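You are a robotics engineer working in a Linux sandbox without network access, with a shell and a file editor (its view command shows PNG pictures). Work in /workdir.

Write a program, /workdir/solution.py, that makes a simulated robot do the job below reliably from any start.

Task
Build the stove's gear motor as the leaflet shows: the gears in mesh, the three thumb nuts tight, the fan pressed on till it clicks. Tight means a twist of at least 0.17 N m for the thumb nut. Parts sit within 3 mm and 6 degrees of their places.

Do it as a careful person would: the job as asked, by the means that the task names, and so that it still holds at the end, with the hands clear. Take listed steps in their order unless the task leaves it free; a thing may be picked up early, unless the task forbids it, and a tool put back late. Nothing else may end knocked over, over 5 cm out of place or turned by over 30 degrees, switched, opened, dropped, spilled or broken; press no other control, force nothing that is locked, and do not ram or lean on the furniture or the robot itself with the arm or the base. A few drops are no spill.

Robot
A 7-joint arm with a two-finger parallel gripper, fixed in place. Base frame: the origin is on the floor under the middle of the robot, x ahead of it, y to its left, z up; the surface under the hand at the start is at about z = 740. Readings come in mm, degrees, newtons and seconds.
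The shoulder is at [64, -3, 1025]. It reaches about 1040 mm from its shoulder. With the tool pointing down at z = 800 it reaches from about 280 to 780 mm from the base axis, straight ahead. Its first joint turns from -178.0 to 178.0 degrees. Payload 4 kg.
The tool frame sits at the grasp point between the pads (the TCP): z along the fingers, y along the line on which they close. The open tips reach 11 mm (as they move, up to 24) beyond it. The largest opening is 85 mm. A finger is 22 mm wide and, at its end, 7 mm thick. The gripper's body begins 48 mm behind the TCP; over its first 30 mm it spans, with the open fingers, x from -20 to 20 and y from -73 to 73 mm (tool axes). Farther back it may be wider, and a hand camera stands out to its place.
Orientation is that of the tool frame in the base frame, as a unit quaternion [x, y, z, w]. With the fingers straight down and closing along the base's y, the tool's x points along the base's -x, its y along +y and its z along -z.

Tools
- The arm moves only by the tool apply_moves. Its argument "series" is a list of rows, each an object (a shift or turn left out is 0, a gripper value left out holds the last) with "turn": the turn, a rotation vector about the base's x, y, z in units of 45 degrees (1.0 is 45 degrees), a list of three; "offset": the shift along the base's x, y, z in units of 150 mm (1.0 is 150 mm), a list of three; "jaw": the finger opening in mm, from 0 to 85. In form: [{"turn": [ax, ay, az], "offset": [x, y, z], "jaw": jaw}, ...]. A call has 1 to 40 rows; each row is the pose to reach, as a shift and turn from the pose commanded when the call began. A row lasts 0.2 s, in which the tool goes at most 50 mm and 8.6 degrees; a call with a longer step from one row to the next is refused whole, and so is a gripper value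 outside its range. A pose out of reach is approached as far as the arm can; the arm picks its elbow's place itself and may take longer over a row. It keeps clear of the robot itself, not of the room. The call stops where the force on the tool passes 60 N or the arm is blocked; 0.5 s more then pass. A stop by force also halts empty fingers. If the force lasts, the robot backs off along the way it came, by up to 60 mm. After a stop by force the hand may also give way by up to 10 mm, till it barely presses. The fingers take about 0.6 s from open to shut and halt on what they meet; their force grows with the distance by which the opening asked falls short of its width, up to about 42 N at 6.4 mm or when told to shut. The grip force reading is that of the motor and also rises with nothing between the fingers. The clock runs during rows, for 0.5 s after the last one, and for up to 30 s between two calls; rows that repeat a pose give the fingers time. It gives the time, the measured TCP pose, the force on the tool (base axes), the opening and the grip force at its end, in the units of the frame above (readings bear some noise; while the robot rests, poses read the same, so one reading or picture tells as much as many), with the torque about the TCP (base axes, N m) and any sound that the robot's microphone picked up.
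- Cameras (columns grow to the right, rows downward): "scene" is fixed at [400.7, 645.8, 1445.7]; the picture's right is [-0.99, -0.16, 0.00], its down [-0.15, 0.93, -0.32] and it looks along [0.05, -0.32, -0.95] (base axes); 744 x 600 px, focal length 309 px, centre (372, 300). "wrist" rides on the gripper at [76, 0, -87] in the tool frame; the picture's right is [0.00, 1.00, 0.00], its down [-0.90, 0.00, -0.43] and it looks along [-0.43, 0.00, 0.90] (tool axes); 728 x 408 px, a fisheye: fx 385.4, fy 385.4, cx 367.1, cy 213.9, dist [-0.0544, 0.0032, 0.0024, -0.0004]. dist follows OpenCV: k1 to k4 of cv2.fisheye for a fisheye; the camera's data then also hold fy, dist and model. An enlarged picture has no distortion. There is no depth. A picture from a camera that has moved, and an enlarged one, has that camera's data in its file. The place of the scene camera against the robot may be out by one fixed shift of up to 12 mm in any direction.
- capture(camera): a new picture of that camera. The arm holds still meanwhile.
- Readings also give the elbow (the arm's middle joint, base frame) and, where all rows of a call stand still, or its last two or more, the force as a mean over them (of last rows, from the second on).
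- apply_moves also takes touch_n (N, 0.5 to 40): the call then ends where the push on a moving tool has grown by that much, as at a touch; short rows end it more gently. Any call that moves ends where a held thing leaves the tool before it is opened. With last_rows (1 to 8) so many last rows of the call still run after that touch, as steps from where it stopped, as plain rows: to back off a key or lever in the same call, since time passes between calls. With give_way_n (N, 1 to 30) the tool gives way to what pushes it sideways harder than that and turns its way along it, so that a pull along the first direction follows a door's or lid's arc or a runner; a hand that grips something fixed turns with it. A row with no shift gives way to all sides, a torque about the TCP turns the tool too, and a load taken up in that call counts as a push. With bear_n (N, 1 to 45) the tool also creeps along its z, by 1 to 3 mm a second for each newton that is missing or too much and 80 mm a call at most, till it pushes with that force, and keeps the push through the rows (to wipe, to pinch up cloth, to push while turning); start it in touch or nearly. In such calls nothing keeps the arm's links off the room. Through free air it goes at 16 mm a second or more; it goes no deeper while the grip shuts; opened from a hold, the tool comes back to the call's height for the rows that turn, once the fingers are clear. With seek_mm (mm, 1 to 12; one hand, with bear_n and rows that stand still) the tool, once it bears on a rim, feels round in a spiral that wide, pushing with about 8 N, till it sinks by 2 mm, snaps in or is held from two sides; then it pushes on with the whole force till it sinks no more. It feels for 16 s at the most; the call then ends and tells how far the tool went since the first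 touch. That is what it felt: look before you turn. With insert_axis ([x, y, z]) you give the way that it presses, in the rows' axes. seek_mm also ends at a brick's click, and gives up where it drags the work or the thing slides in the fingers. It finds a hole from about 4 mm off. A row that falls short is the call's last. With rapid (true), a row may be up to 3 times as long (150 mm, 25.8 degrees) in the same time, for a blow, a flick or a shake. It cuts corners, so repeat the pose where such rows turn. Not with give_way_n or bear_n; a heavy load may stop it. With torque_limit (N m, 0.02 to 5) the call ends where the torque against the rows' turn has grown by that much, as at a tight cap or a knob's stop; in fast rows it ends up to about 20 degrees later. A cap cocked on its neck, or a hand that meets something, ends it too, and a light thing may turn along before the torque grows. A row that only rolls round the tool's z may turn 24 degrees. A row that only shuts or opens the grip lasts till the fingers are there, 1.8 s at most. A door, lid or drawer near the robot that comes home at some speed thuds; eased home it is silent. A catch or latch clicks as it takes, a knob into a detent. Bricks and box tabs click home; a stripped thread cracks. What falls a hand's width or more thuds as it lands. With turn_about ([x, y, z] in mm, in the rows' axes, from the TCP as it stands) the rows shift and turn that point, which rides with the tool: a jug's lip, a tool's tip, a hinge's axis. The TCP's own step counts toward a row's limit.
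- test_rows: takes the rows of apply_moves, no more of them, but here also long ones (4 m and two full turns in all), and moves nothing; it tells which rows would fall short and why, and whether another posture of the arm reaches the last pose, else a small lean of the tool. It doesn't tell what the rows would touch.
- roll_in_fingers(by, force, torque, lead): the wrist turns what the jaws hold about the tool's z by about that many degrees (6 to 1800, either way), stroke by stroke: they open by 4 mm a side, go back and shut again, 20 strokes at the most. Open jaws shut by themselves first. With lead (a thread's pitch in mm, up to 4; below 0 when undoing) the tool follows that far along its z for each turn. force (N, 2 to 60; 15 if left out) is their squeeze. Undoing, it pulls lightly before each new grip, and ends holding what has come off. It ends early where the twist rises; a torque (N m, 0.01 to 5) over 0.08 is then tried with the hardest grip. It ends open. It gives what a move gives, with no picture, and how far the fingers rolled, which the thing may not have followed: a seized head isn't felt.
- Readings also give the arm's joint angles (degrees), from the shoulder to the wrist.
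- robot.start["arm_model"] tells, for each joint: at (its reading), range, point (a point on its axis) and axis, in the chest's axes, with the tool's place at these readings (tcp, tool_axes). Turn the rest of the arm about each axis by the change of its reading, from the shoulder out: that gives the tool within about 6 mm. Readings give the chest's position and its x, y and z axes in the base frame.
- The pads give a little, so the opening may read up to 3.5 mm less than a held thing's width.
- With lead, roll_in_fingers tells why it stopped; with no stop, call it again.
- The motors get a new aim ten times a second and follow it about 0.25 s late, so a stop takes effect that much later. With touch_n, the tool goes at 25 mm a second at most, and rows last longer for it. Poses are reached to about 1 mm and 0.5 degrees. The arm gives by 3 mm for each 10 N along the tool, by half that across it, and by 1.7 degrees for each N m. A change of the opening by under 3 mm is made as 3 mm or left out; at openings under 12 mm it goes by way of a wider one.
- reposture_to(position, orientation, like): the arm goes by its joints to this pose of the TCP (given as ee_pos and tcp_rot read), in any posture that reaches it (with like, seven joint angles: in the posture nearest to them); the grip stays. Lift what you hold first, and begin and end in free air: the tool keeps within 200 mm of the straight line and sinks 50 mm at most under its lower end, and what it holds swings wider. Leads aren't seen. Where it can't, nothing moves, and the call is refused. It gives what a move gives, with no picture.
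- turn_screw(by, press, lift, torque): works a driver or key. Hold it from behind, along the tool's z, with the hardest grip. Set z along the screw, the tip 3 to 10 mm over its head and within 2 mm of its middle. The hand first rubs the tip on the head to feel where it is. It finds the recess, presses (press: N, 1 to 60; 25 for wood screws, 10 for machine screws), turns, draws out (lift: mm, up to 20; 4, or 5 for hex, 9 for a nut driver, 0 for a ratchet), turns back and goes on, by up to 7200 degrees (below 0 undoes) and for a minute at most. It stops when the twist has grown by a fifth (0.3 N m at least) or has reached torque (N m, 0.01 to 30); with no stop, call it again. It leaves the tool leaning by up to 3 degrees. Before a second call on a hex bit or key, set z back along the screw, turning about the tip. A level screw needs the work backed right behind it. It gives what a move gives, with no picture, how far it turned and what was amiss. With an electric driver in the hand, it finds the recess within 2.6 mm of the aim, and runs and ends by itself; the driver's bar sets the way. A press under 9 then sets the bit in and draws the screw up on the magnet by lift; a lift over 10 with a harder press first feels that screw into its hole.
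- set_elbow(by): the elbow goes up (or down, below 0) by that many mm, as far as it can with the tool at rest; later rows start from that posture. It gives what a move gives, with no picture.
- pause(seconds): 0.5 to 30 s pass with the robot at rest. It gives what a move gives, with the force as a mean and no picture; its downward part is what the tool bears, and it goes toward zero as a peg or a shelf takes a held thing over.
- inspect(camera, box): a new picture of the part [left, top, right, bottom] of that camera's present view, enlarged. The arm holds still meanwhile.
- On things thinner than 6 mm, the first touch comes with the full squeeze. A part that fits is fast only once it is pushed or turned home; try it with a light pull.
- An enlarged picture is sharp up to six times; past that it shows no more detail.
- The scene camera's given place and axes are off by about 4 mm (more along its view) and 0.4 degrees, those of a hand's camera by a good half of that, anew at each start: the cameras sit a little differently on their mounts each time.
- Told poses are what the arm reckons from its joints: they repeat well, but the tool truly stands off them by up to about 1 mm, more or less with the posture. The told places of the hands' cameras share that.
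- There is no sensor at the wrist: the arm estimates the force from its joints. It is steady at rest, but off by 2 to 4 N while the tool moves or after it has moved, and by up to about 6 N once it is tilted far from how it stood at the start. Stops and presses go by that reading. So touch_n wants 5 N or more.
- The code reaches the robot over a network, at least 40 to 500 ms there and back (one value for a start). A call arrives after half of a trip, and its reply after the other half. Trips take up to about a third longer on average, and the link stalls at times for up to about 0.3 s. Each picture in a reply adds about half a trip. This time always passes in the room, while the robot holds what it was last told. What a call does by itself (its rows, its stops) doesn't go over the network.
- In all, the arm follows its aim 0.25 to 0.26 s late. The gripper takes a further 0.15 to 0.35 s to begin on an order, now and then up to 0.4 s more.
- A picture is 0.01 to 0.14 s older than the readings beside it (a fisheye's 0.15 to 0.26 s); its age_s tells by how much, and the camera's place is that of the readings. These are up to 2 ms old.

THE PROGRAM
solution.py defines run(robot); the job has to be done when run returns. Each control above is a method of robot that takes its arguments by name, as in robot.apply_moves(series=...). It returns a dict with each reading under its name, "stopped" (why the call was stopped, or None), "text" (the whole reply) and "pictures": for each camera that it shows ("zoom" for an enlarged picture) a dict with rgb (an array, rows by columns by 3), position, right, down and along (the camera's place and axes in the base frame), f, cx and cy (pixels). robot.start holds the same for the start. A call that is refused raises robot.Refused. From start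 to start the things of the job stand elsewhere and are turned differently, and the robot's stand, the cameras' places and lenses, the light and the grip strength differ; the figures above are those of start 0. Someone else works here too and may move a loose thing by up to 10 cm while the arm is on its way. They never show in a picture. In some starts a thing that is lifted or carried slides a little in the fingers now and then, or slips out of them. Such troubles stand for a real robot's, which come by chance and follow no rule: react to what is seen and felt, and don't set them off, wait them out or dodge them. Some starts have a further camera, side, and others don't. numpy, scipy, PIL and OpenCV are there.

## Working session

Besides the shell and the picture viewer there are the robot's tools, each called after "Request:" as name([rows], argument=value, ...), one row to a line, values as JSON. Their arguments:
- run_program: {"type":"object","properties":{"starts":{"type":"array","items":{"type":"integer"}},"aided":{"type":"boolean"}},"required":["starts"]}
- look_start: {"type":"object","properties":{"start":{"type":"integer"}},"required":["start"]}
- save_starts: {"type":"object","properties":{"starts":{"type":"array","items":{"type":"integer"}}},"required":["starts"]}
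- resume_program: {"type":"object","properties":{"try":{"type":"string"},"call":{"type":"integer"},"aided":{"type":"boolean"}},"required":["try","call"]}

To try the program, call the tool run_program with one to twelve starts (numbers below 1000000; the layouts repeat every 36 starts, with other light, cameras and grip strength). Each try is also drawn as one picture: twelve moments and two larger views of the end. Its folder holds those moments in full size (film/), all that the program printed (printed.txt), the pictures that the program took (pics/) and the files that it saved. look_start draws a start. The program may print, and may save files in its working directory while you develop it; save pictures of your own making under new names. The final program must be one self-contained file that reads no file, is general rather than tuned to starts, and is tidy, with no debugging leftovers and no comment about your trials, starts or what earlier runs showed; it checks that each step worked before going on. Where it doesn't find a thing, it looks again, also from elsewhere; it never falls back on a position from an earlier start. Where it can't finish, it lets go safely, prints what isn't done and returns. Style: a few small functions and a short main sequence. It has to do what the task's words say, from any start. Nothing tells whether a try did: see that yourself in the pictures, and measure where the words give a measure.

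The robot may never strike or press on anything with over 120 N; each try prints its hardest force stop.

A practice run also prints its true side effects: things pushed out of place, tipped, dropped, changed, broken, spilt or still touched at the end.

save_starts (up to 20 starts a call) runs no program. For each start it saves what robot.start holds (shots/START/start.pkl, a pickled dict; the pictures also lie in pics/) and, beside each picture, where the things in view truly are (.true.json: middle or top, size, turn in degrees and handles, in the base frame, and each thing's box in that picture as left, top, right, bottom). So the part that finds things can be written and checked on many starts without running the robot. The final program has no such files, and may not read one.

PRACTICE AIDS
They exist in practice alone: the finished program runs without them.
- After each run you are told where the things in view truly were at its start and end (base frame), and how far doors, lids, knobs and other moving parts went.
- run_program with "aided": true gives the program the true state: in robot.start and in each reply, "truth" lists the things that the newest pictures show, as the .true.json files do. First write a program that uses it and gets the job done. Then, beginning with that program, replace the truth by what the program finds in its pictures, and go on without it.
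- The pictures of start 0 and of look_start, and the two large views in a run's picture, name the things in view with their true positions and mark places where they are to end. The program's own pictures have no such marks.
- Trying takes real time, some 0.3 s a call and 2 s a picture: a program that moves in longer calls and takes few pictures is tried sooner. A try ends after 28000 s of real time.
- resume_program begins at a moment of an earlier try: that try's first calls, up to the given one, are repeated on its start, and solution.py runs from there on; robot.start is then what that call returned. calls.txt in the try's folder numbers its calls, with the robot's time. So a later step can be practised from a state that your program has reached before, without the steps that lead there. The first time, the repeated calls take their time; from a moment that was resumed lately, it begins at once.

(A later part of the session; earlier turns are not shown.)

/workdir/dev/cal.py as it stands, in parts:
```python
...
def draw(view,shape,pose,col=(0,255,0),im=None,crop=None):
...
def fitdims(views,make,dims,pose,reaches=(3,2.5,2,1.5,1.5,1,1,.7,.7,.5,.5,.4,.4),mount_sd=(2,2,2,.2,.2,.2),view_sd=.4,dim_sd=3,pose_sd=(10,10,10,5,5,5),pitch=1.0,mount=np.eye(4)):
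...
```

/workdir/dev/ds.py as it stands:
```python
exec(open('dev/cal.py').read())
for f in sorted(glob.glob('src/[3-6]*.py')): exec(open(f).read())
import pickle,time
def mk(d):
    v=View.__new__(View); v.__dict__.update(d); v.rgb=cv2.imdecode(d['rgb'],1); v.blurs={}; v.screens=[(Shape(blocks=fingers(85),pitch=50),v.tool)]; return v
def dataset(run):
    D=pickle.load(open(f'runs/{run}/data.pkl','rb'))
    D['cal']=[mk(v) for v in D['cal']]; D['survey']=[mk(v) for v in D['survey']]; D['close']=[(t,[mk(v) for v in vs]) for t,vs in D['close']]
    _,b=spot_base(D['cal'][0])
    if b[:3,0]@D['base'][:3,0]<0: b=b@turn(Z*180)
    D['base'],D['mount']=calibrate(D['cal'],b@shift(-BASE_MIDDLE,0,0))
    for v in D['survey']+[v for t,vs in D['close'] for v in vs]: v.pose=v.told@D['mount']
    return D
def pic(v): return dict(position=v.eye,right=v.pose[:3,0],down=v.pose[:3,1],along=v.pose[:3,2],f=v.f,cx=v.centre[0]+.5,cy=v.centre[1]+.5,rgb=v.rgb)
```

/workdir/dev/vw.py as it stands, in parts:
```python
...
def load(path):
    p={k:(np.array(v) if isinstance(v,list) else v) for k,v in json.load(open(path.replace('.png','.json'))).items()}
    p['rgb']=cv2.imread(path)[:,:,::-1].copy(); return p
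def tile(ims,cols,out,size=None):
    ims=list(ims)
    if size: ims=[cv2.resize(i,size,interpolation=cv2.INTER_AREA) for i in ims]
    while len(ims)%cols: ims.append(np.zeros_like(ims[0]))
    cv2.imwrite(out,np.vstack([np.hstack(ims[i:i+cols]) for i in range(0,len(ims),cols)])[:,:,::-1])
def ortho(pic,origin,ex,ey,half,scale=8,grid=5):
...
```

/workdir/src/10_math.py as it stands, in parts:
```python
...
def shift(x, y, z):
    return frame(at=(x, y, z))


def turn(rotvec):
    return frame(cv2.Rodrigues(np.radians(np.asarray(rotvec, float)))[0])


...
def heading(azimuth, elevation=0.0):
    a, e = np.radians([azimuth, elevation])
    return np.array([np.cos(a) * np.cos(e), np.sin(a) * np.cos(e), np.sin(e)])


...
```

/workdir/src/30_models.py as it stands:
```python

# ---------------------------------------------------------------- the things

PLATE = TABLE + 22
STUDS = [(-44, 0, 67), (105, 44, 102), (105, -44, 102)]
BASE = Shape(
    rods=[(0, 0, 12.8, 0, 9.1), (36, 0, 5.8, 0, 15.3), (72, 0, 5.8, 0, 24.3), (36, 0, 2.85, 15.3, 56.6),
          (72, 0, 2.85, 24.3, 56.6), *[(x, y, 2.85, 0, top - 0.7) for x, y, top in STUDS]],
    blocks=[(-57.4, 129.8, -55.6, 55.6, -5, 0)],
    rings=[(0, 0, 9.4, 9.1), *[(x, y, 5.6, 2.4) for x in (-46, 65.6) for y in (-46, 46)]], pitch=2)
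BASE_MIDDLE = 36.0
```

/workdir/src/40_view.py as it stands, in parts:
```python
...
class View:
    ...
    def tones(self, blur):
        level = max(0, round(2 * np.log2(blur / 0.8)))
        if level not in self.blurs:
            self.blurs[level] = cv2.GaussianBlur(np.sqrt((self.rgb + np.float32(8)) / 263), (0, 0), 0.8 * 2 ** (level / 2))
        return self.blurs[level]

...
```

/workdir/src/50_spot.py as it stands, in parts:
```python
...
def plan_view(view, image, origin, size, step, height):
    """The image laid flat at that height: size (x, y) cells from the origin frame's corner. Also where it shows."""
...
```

View /workdir/view/a.png

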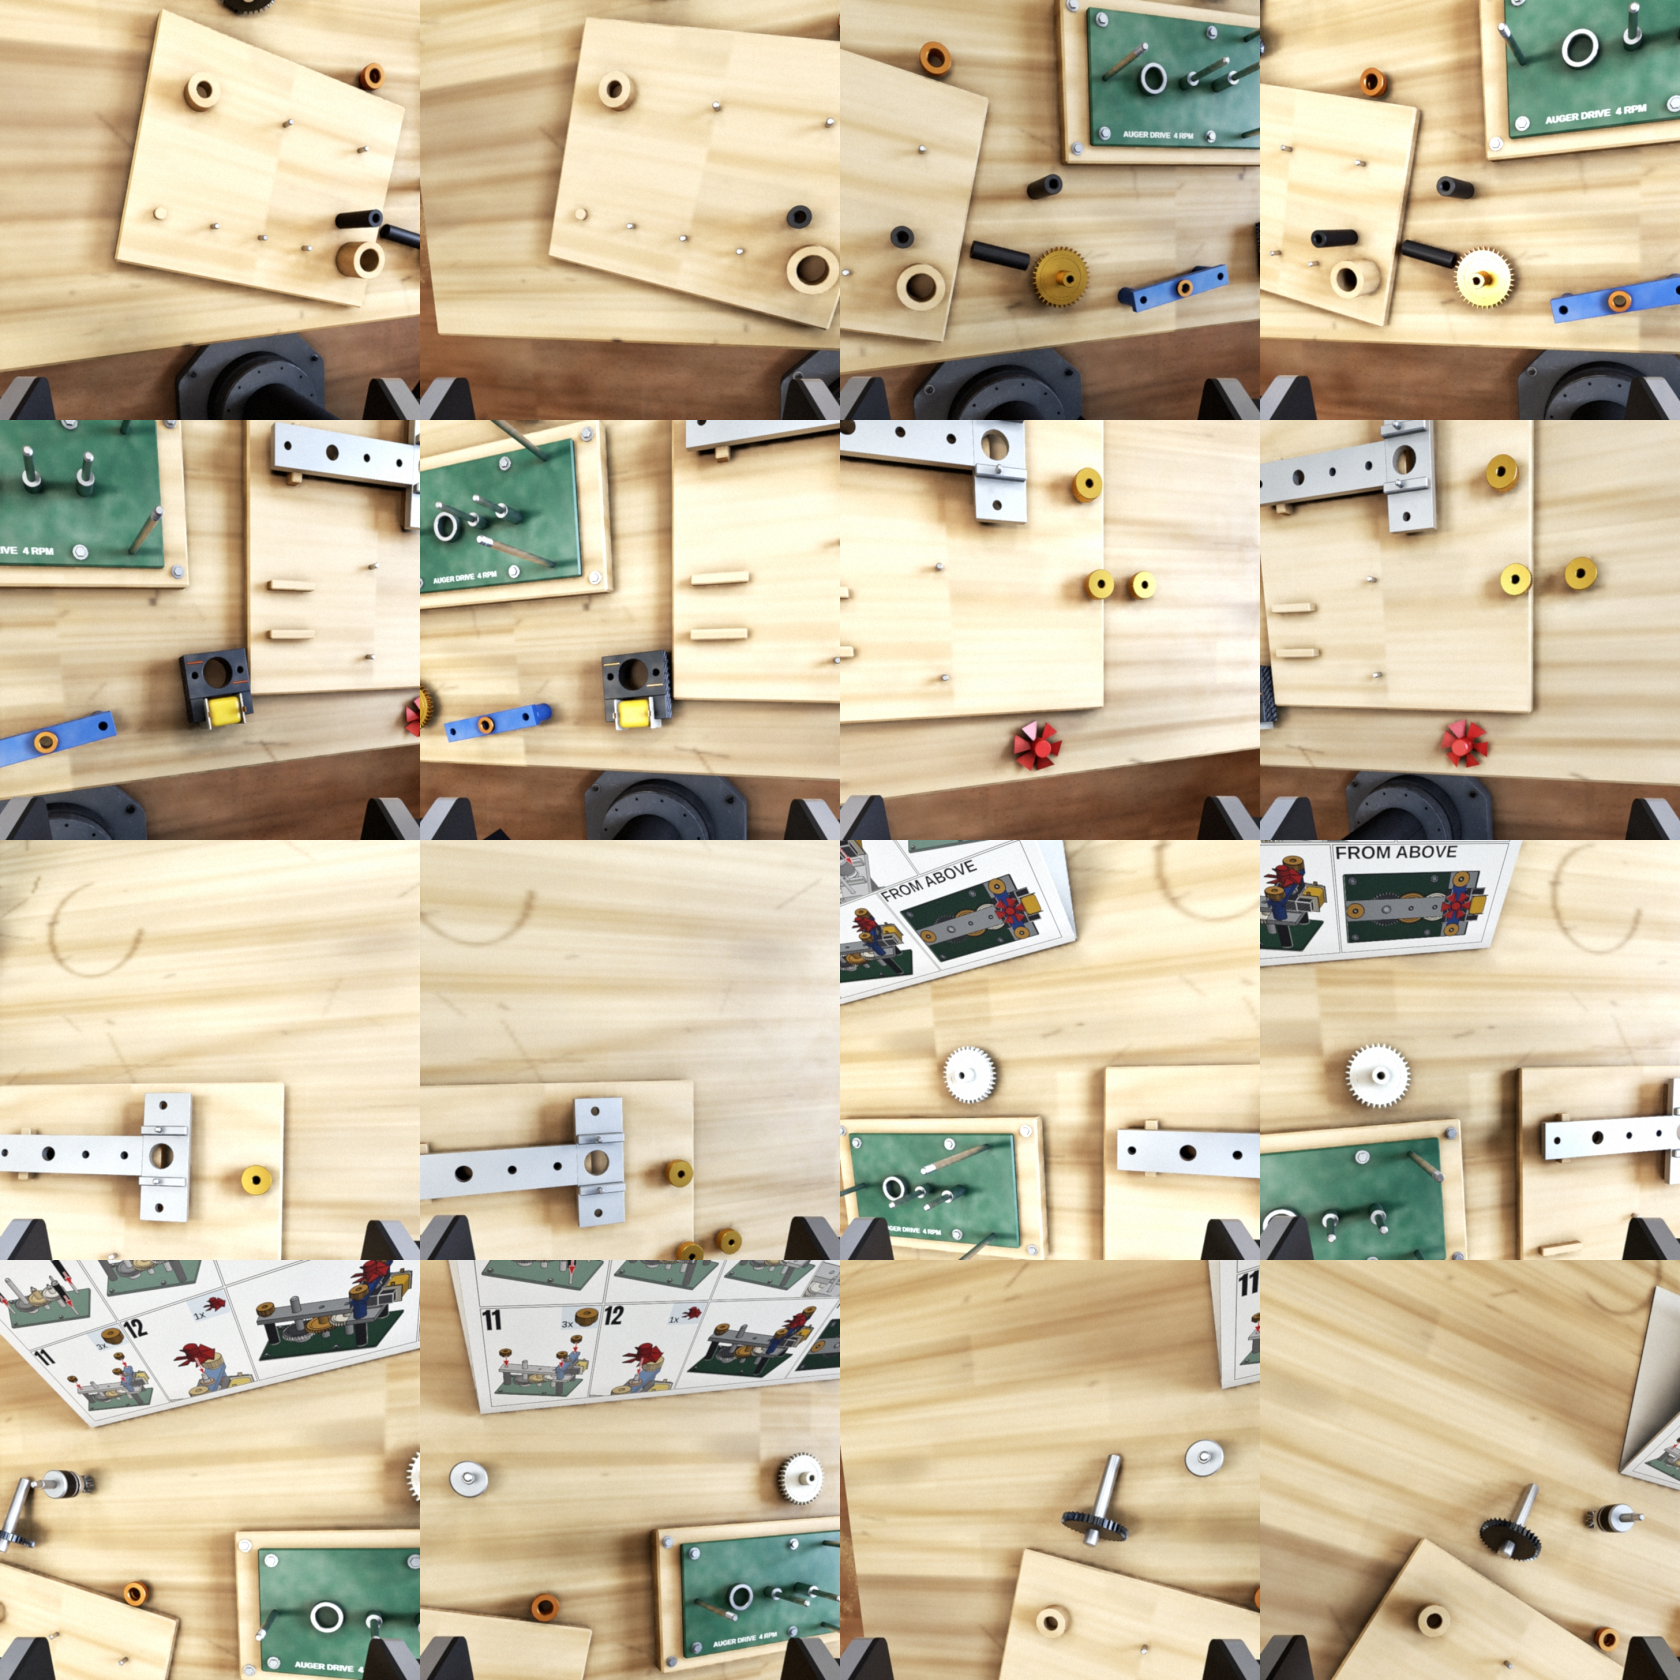

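```bash
cd /workdir; cat > dev/t4.py <<'E'
exec(open('dev/ds.py').read())
D=dataset('011_start29')
ims=[]
for name,idx,half in (('peg board',(0,1),(140,115)),('parts board',(4,6),(150,150))):
    t=[t for t in D['truth'] if t['name']==name]
    c,yaw=((165,577),-60) if name=='peg board' else ((662,156),-47)
    for i in idx:
        im=ortho(pic(D['survey'][i]),(*c,752),heading(yaw),heading(yaw+90),(150,150),scale=2.8,grid=10); ims.append(im)
tile(ims,2,'view/a.png')
E
python dev/t4.py
```

```text
(no output)
```

View /workdir/view/a.png

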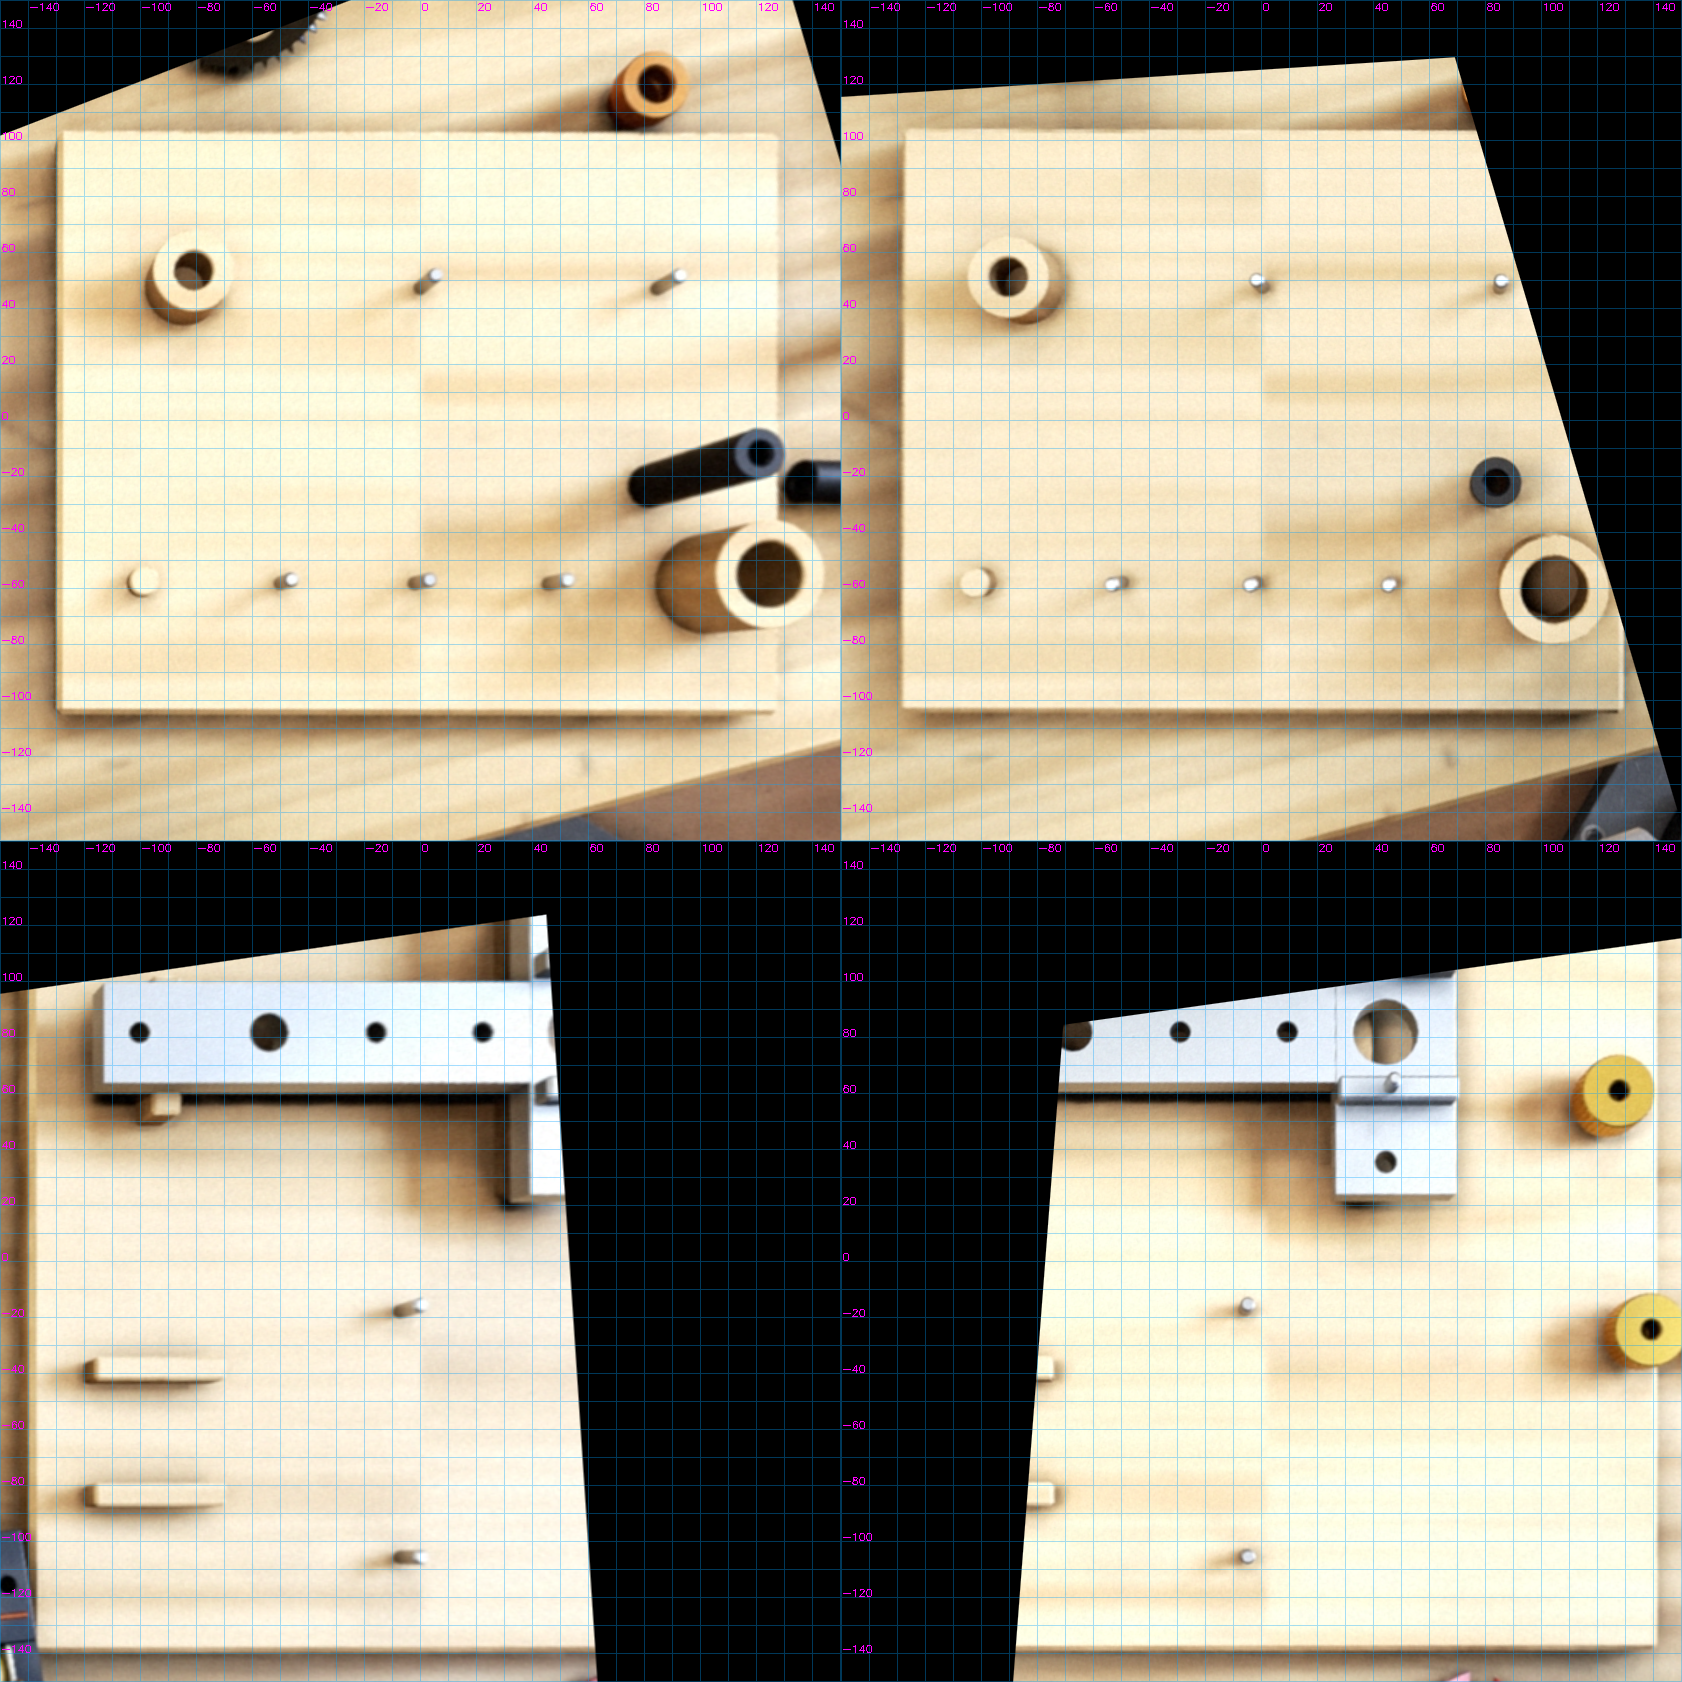

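```bash
cd /workdir; cat > dev/t4.py <<'E'
exec(open('dev/ds.py').read())
D=dataset('011_start29'); S=D['survey']
def peg(d): return dict(blocks=[(-d.w,d.w,-d.l,d.l,-12,0)],rods=[(d.ax,d.y1,d.ra,0,d.ha),(d.bx,d.y1,d.rp,0,d.h1),(d.cx,d.y1,d.rp,0,d.h1),(d.dx,d.y2,d.rd,0,d.hd),(d.ex,d.y2,d.rp,0,d.h2),(d.fx,d.y2,d.rp,0,d.h2),(d.gx,d.y2,d.rp,0,d.h2),(d.hx,d.y2,d.rb,0,d.hb)],rings=[(d.ax,d.y1,d.ia,d.ha+.01),(d.hx,d.y2,d.ib,d.hb+.01)])
dims=dict(w=128,l=103.5,ax=-84,y1=48,ra=14,ha=14,bx=0,rp=2.3,h1=13,cx=85,dx=-99,y2=-58,rd=5.5,hd=8,ex=-49,h2=10,fx=-2,gx=46,hx=102,rb=18,hb=30,ia=6.5,ib=11)
vs=[S[i] for i in (0,1,2,3,14,15)]
sh,P,_=fitdims(vs,peg,dims,shift(165,577,752)@turn(Z*-60),mount=D['mount'],mount_sd=[.01]*6,pose_sd=(.01,.01,2,.1,.1,2),pitch=2,reaches=(3,3,2.5,2,2,1.5,1.5,1,1,.7,.7))
ims=[draw(v,sh,P) for v in vs[:3]]
def pb(d): return dict(blocks=[(-d.w,d.w,-d.l,d.l,-12,0),(d.x0,d.x1,d.ya-d.t,d.ya+d.t,0,d.h),(d.x0,d.x1,d.yb-d.t,d.yb+d.t,0,d.h),(d.r0,d.r1,d.s0,d.s1,0,d.hr)],rods=[(d.px,d.py,2.3,0,d.hp),(d.px,d.qy,2.3,0,d.hp)])
dims=dict(w=138,l=138,x0=-120,x1=-75,ya=-39,yb=-84,t=4,h=10,r0=-101,r1=-91,s0=49,s1=109,hr=12,px=-7,py=-18,qy=-106,hp=13)
vs=[S[i] for i in (4,5,6,7,8,9,10,11)]
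sh,P,_=fitdims(vs,pb,dims,shift(662,156,752)@turn(Z*-47),mount=D['mount'],mount_sd=[.01]*6,pose_sd=(.01,.01,2,.1,.1,2),pitch=2,reaches=(3,3,2.5,2,2,1.5,1.5,1,1,.7,.7))
ims+=[draw(v,sh,P) for v in (vs[0],vs[3],vs[7])]
tile(ims,3,'view/a.png',(560,560))
E
python dev/t4.py; python - <<'E'
import json,glob,numpy as np
for s in range(36):
    T={}
    for f in glob.glob(f'/workdir/shots/{s}/pics/*.true.json'):
        for t in json.load(open(f))['things']: T[t['name']]=t
    if 'parts board' in T:
        b,p=T['parts board'],T['top plate']; a=np.radians(b['yaw']); d=np.subtract(p['centre'],b['centre'])[:2]
        print(s,np.round([d@[np.cos(a),np.sin(a)],d@[-np.sin(a),np.cos(a)]]),p['yaw']-b['yaw'],b['size'],b['foot_top_z'],end=' | ')
E
```

```text
w=129.16(0.13), l=103.58(0.10), ax=-85.13(0.14), y1=47.59(0.12), ra=13.79(0.09), ha=14.53(0.31), bx=-1.02(0.25), rp=2.08(0.09), h1=12.18(0.72), cx=84.92(0.22), dx=-99.69(0.36), y2=-58.13(0.11), rd=4.43(0.21), hd=7.92(1.55), ex=-50.31(0.41), h2=10.94(0.68), fx=-2.14(0.33), gx=45.87(0.29), hx=101.60(0.13), rb=17.85(0.06), hb=29.52(0.26), ia=6.50(0.13), ib=10.89(0.09)
 pose [165.  577.  750.9] tilt 0.01 yaw -60.1 mount [-0.    0.    0.   -0.01 -0.01 -0.01] agree [0.7, 0.81, 0.77, 0.51, 0.37, 0.66]
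w=138.10(0.12), l=139.77(0.12), x0=-121.23(0.29), x1=-76.41(0.30), ya=-40.01(0.13), yb=-84.03(0.14), t=3.89(0.06), h=8.04(0.38), r0=-102.37(0.24), r1=-92.98(0.24), s0=48.37(0.21), s1=109.19(1.19), hr=10.07(0.47), px=-6.39(0.31), py=-17.92(0.22), qy=-106.34(0.23), hp=11.05(0.78)
 pose [662.  156.  751.4] tilt 0.12 yaw -46.9 mount [-0.    0.    0.   -0.01 -0.01 -0.01] agree [0.55, 0.63, 0.45, 0.57, 0.43, 0.7, 0.56, 0.55]
8 [-31.  72.] 0.0 [280.0, 280.0, 24.0] [740.0, 764.0] | 16 [-32.  73.] 0.0 [280.0, 280.0, 24.0] [740.0, 764.0] | 17 [-32.  72.] 0.0 [280.0, 280.0, 24.0] [740.0, 764.0] | 19 [-32.  73.] 0.0 [280.0, 280.0, 24.0] [740.0, 764.0] | 29 [-32.  72.] 0.0 [280.0, 280.0, 24.0] [740.0, 764.0] | 33 [-31.  71.] 0.0 [280.0, 280.0, 24.0] [740.0, 764.0] | 
```

View /workdir/view/a.png

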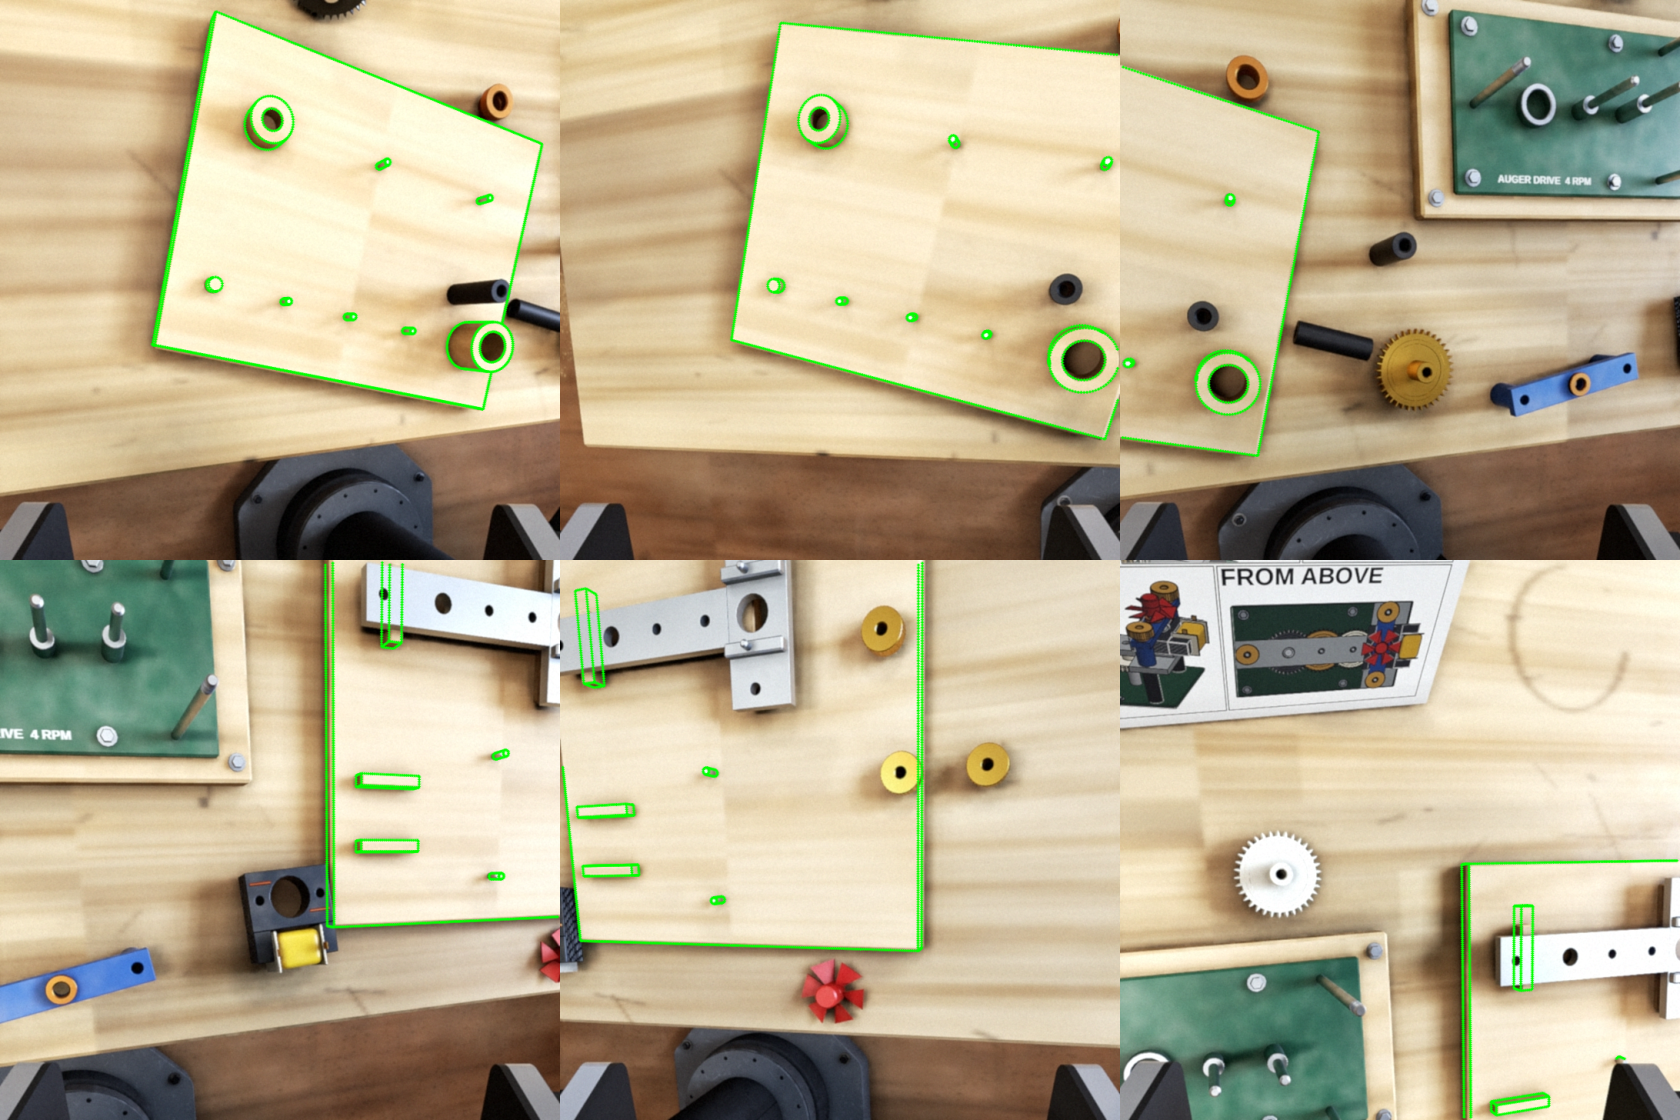

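```bash
cd /workdir
python - <<'E'
import json,glob,numpy as np,collections
R=collections.defaultdict(list)
for s in range(36):
    T={}
    for f in glob.glob(f'/workdir/shots/{s}/pics/*.true.json'):
        for t in json.load(open(f))['things']: T[(t['name'],tuple(t['centre']))]=t
    for t in T.values():
        c=np.array(t['centre'][:2])-(60,0); r=np.hypot(*c); rel=(t['yaw']-np.degrees(np.arctan2(c[1],c[0]))+90)%180-90
        R[t['name']].append((int(r),s,int(rel),t.get('tilt')))
for k,v in R.items():
    v.sort(reverse=True); print(k,'min',v[-1][0],'n>700',sum(x[0]>700 for x in v),v[:9 if k in('motor coil','bearing bridge','top plate') else 3])
E
```

```text
flanged bush min 255 n>700 3 [(761, 9, 33, 0), (731, 23, -9, 0), (712, 14, 30, 0)]
output gear min 348 n>700 5 [(773, 3, -64, 0), (747, 29, -28, 111), (721, 5, -45, 0)]
brass gear min 255 n>700 8 [(829, 28, 17, 0), (767, 0, -86, 0), (752, 18, -80, 0)]
nylon gear min 353 n>700 1 [(719, 1, -73, 0), (700, 25, -70, 6), (693, 6, 64, 0)]
spacer sleeve min 275 n>700 8 [(748, 28, 63, 0), (746, 23, -2, 0), (734, 1, -29, 0)]
motor rotor min 261 n>700 4 [(759, 9, -46, 0), (739, 29, -31, 0), (735, 22, -69, 0)]
top plate min 561 n>700 18 [(869, 23, -66, 0), (827, 7, -53, 0), (826, 1, -50, 0), (813, 10, -65, 0), (779, 14, -61, 0), (773, 12, -51, 0), (767, 3, -57, 0), (766, 13, -53, 0), (766, 5, -58, 0)]
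motor coil min 362 n>700 6 [(823, 3, -58, 8), (806, 32, -31, 6), (794, 8, 30, 8), (714, 14, 83, 8), (710, 1, -19, 8), (704, 13, 20, 8), (638, 35, -56, 23), (633, 7, -65, 15), (624, 4, 14, 11)]
bearing bridge min 324 n>700 6 [(918, 1, 60, 8), (878, 23, -44, 0), (818, 15, 21, 8), (783, 10, -81, 88), (742, 3, 28, 8), (736, 26, 10, 0), (692, 12, -42, 0), (680, 7, 22, 0), (676, 16, 15, 8)]
thumb nut min 298 n>700 33 [(844, 13, 61, 0), (844, 12, 55, 0), (841, 34, 86, 0)]
cooling fan min 388 n>700 13 [(861, 10, 7, 21), (850, 13, 74, 0), (839, 1, 21, 32)]
peg board min 462 n>700 0 [(669, 28, 41, 0), (609, 22, 61, 0), (588, 30, 64, 0)]
parts board min 551 n>700 0 [(660, 8, -47, 0), (639, 17, -64, 0), (622, 19, -55, 0)]
```

```bash
cd /workdir; cat > dev/t5.py <<'E'
exec(open('dev/ds.py').read())
out=[]
for s in sys.argv[1:]:
    D=dataset('011_start'+s); base=D['base']
    corner=base@shift(BASE_MIDDLE-560,-280,0); size=(560,290); step=2
    lo=np.full(size,9.,'f4'); cnt=np.zeros(size); col=np.zeros((*size,3)); sm=np.zeros(size)
    for v in D['survey']:
        t=v.tones(0.8)
        dx,dy=(cv2.Sobel(t,-1,*o)/4 for o in((1,0),(0,1))); p=(dx*dx+dy*dy).sum(2); clear=p/(p+.16**2)
        e=cv2.GaussianBlur(clear,(0,0),9)
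        a,seen=plan_view(v,e,corner,size,step,756)
        lo=np.where(seen,np.minimum(lo,a),lo); cnt+=seen; sm+=a
        for c in range(3): col[...,c]+=plan_view(v,v.rgb[...,c].astype('f4'),corner,size,step,752)[0]
    lo[cnt==0]=0
    A=(col/np.maximum(cnt,1)[...,None]).astype('u1'); B=np.repeat((lo*700).clip(0,255).astype('u1')[...,None],3,2); B[cnt<2,2]=120
    out+=[np.ascontiguousarray(np.rot90(A)),np.ascontiguousarray(np.rot90(B))]
tile(out,2,'view/a.png',(840,435))
E
python dev/t5.py 29 10 31 22
```

```text
(no output)
```

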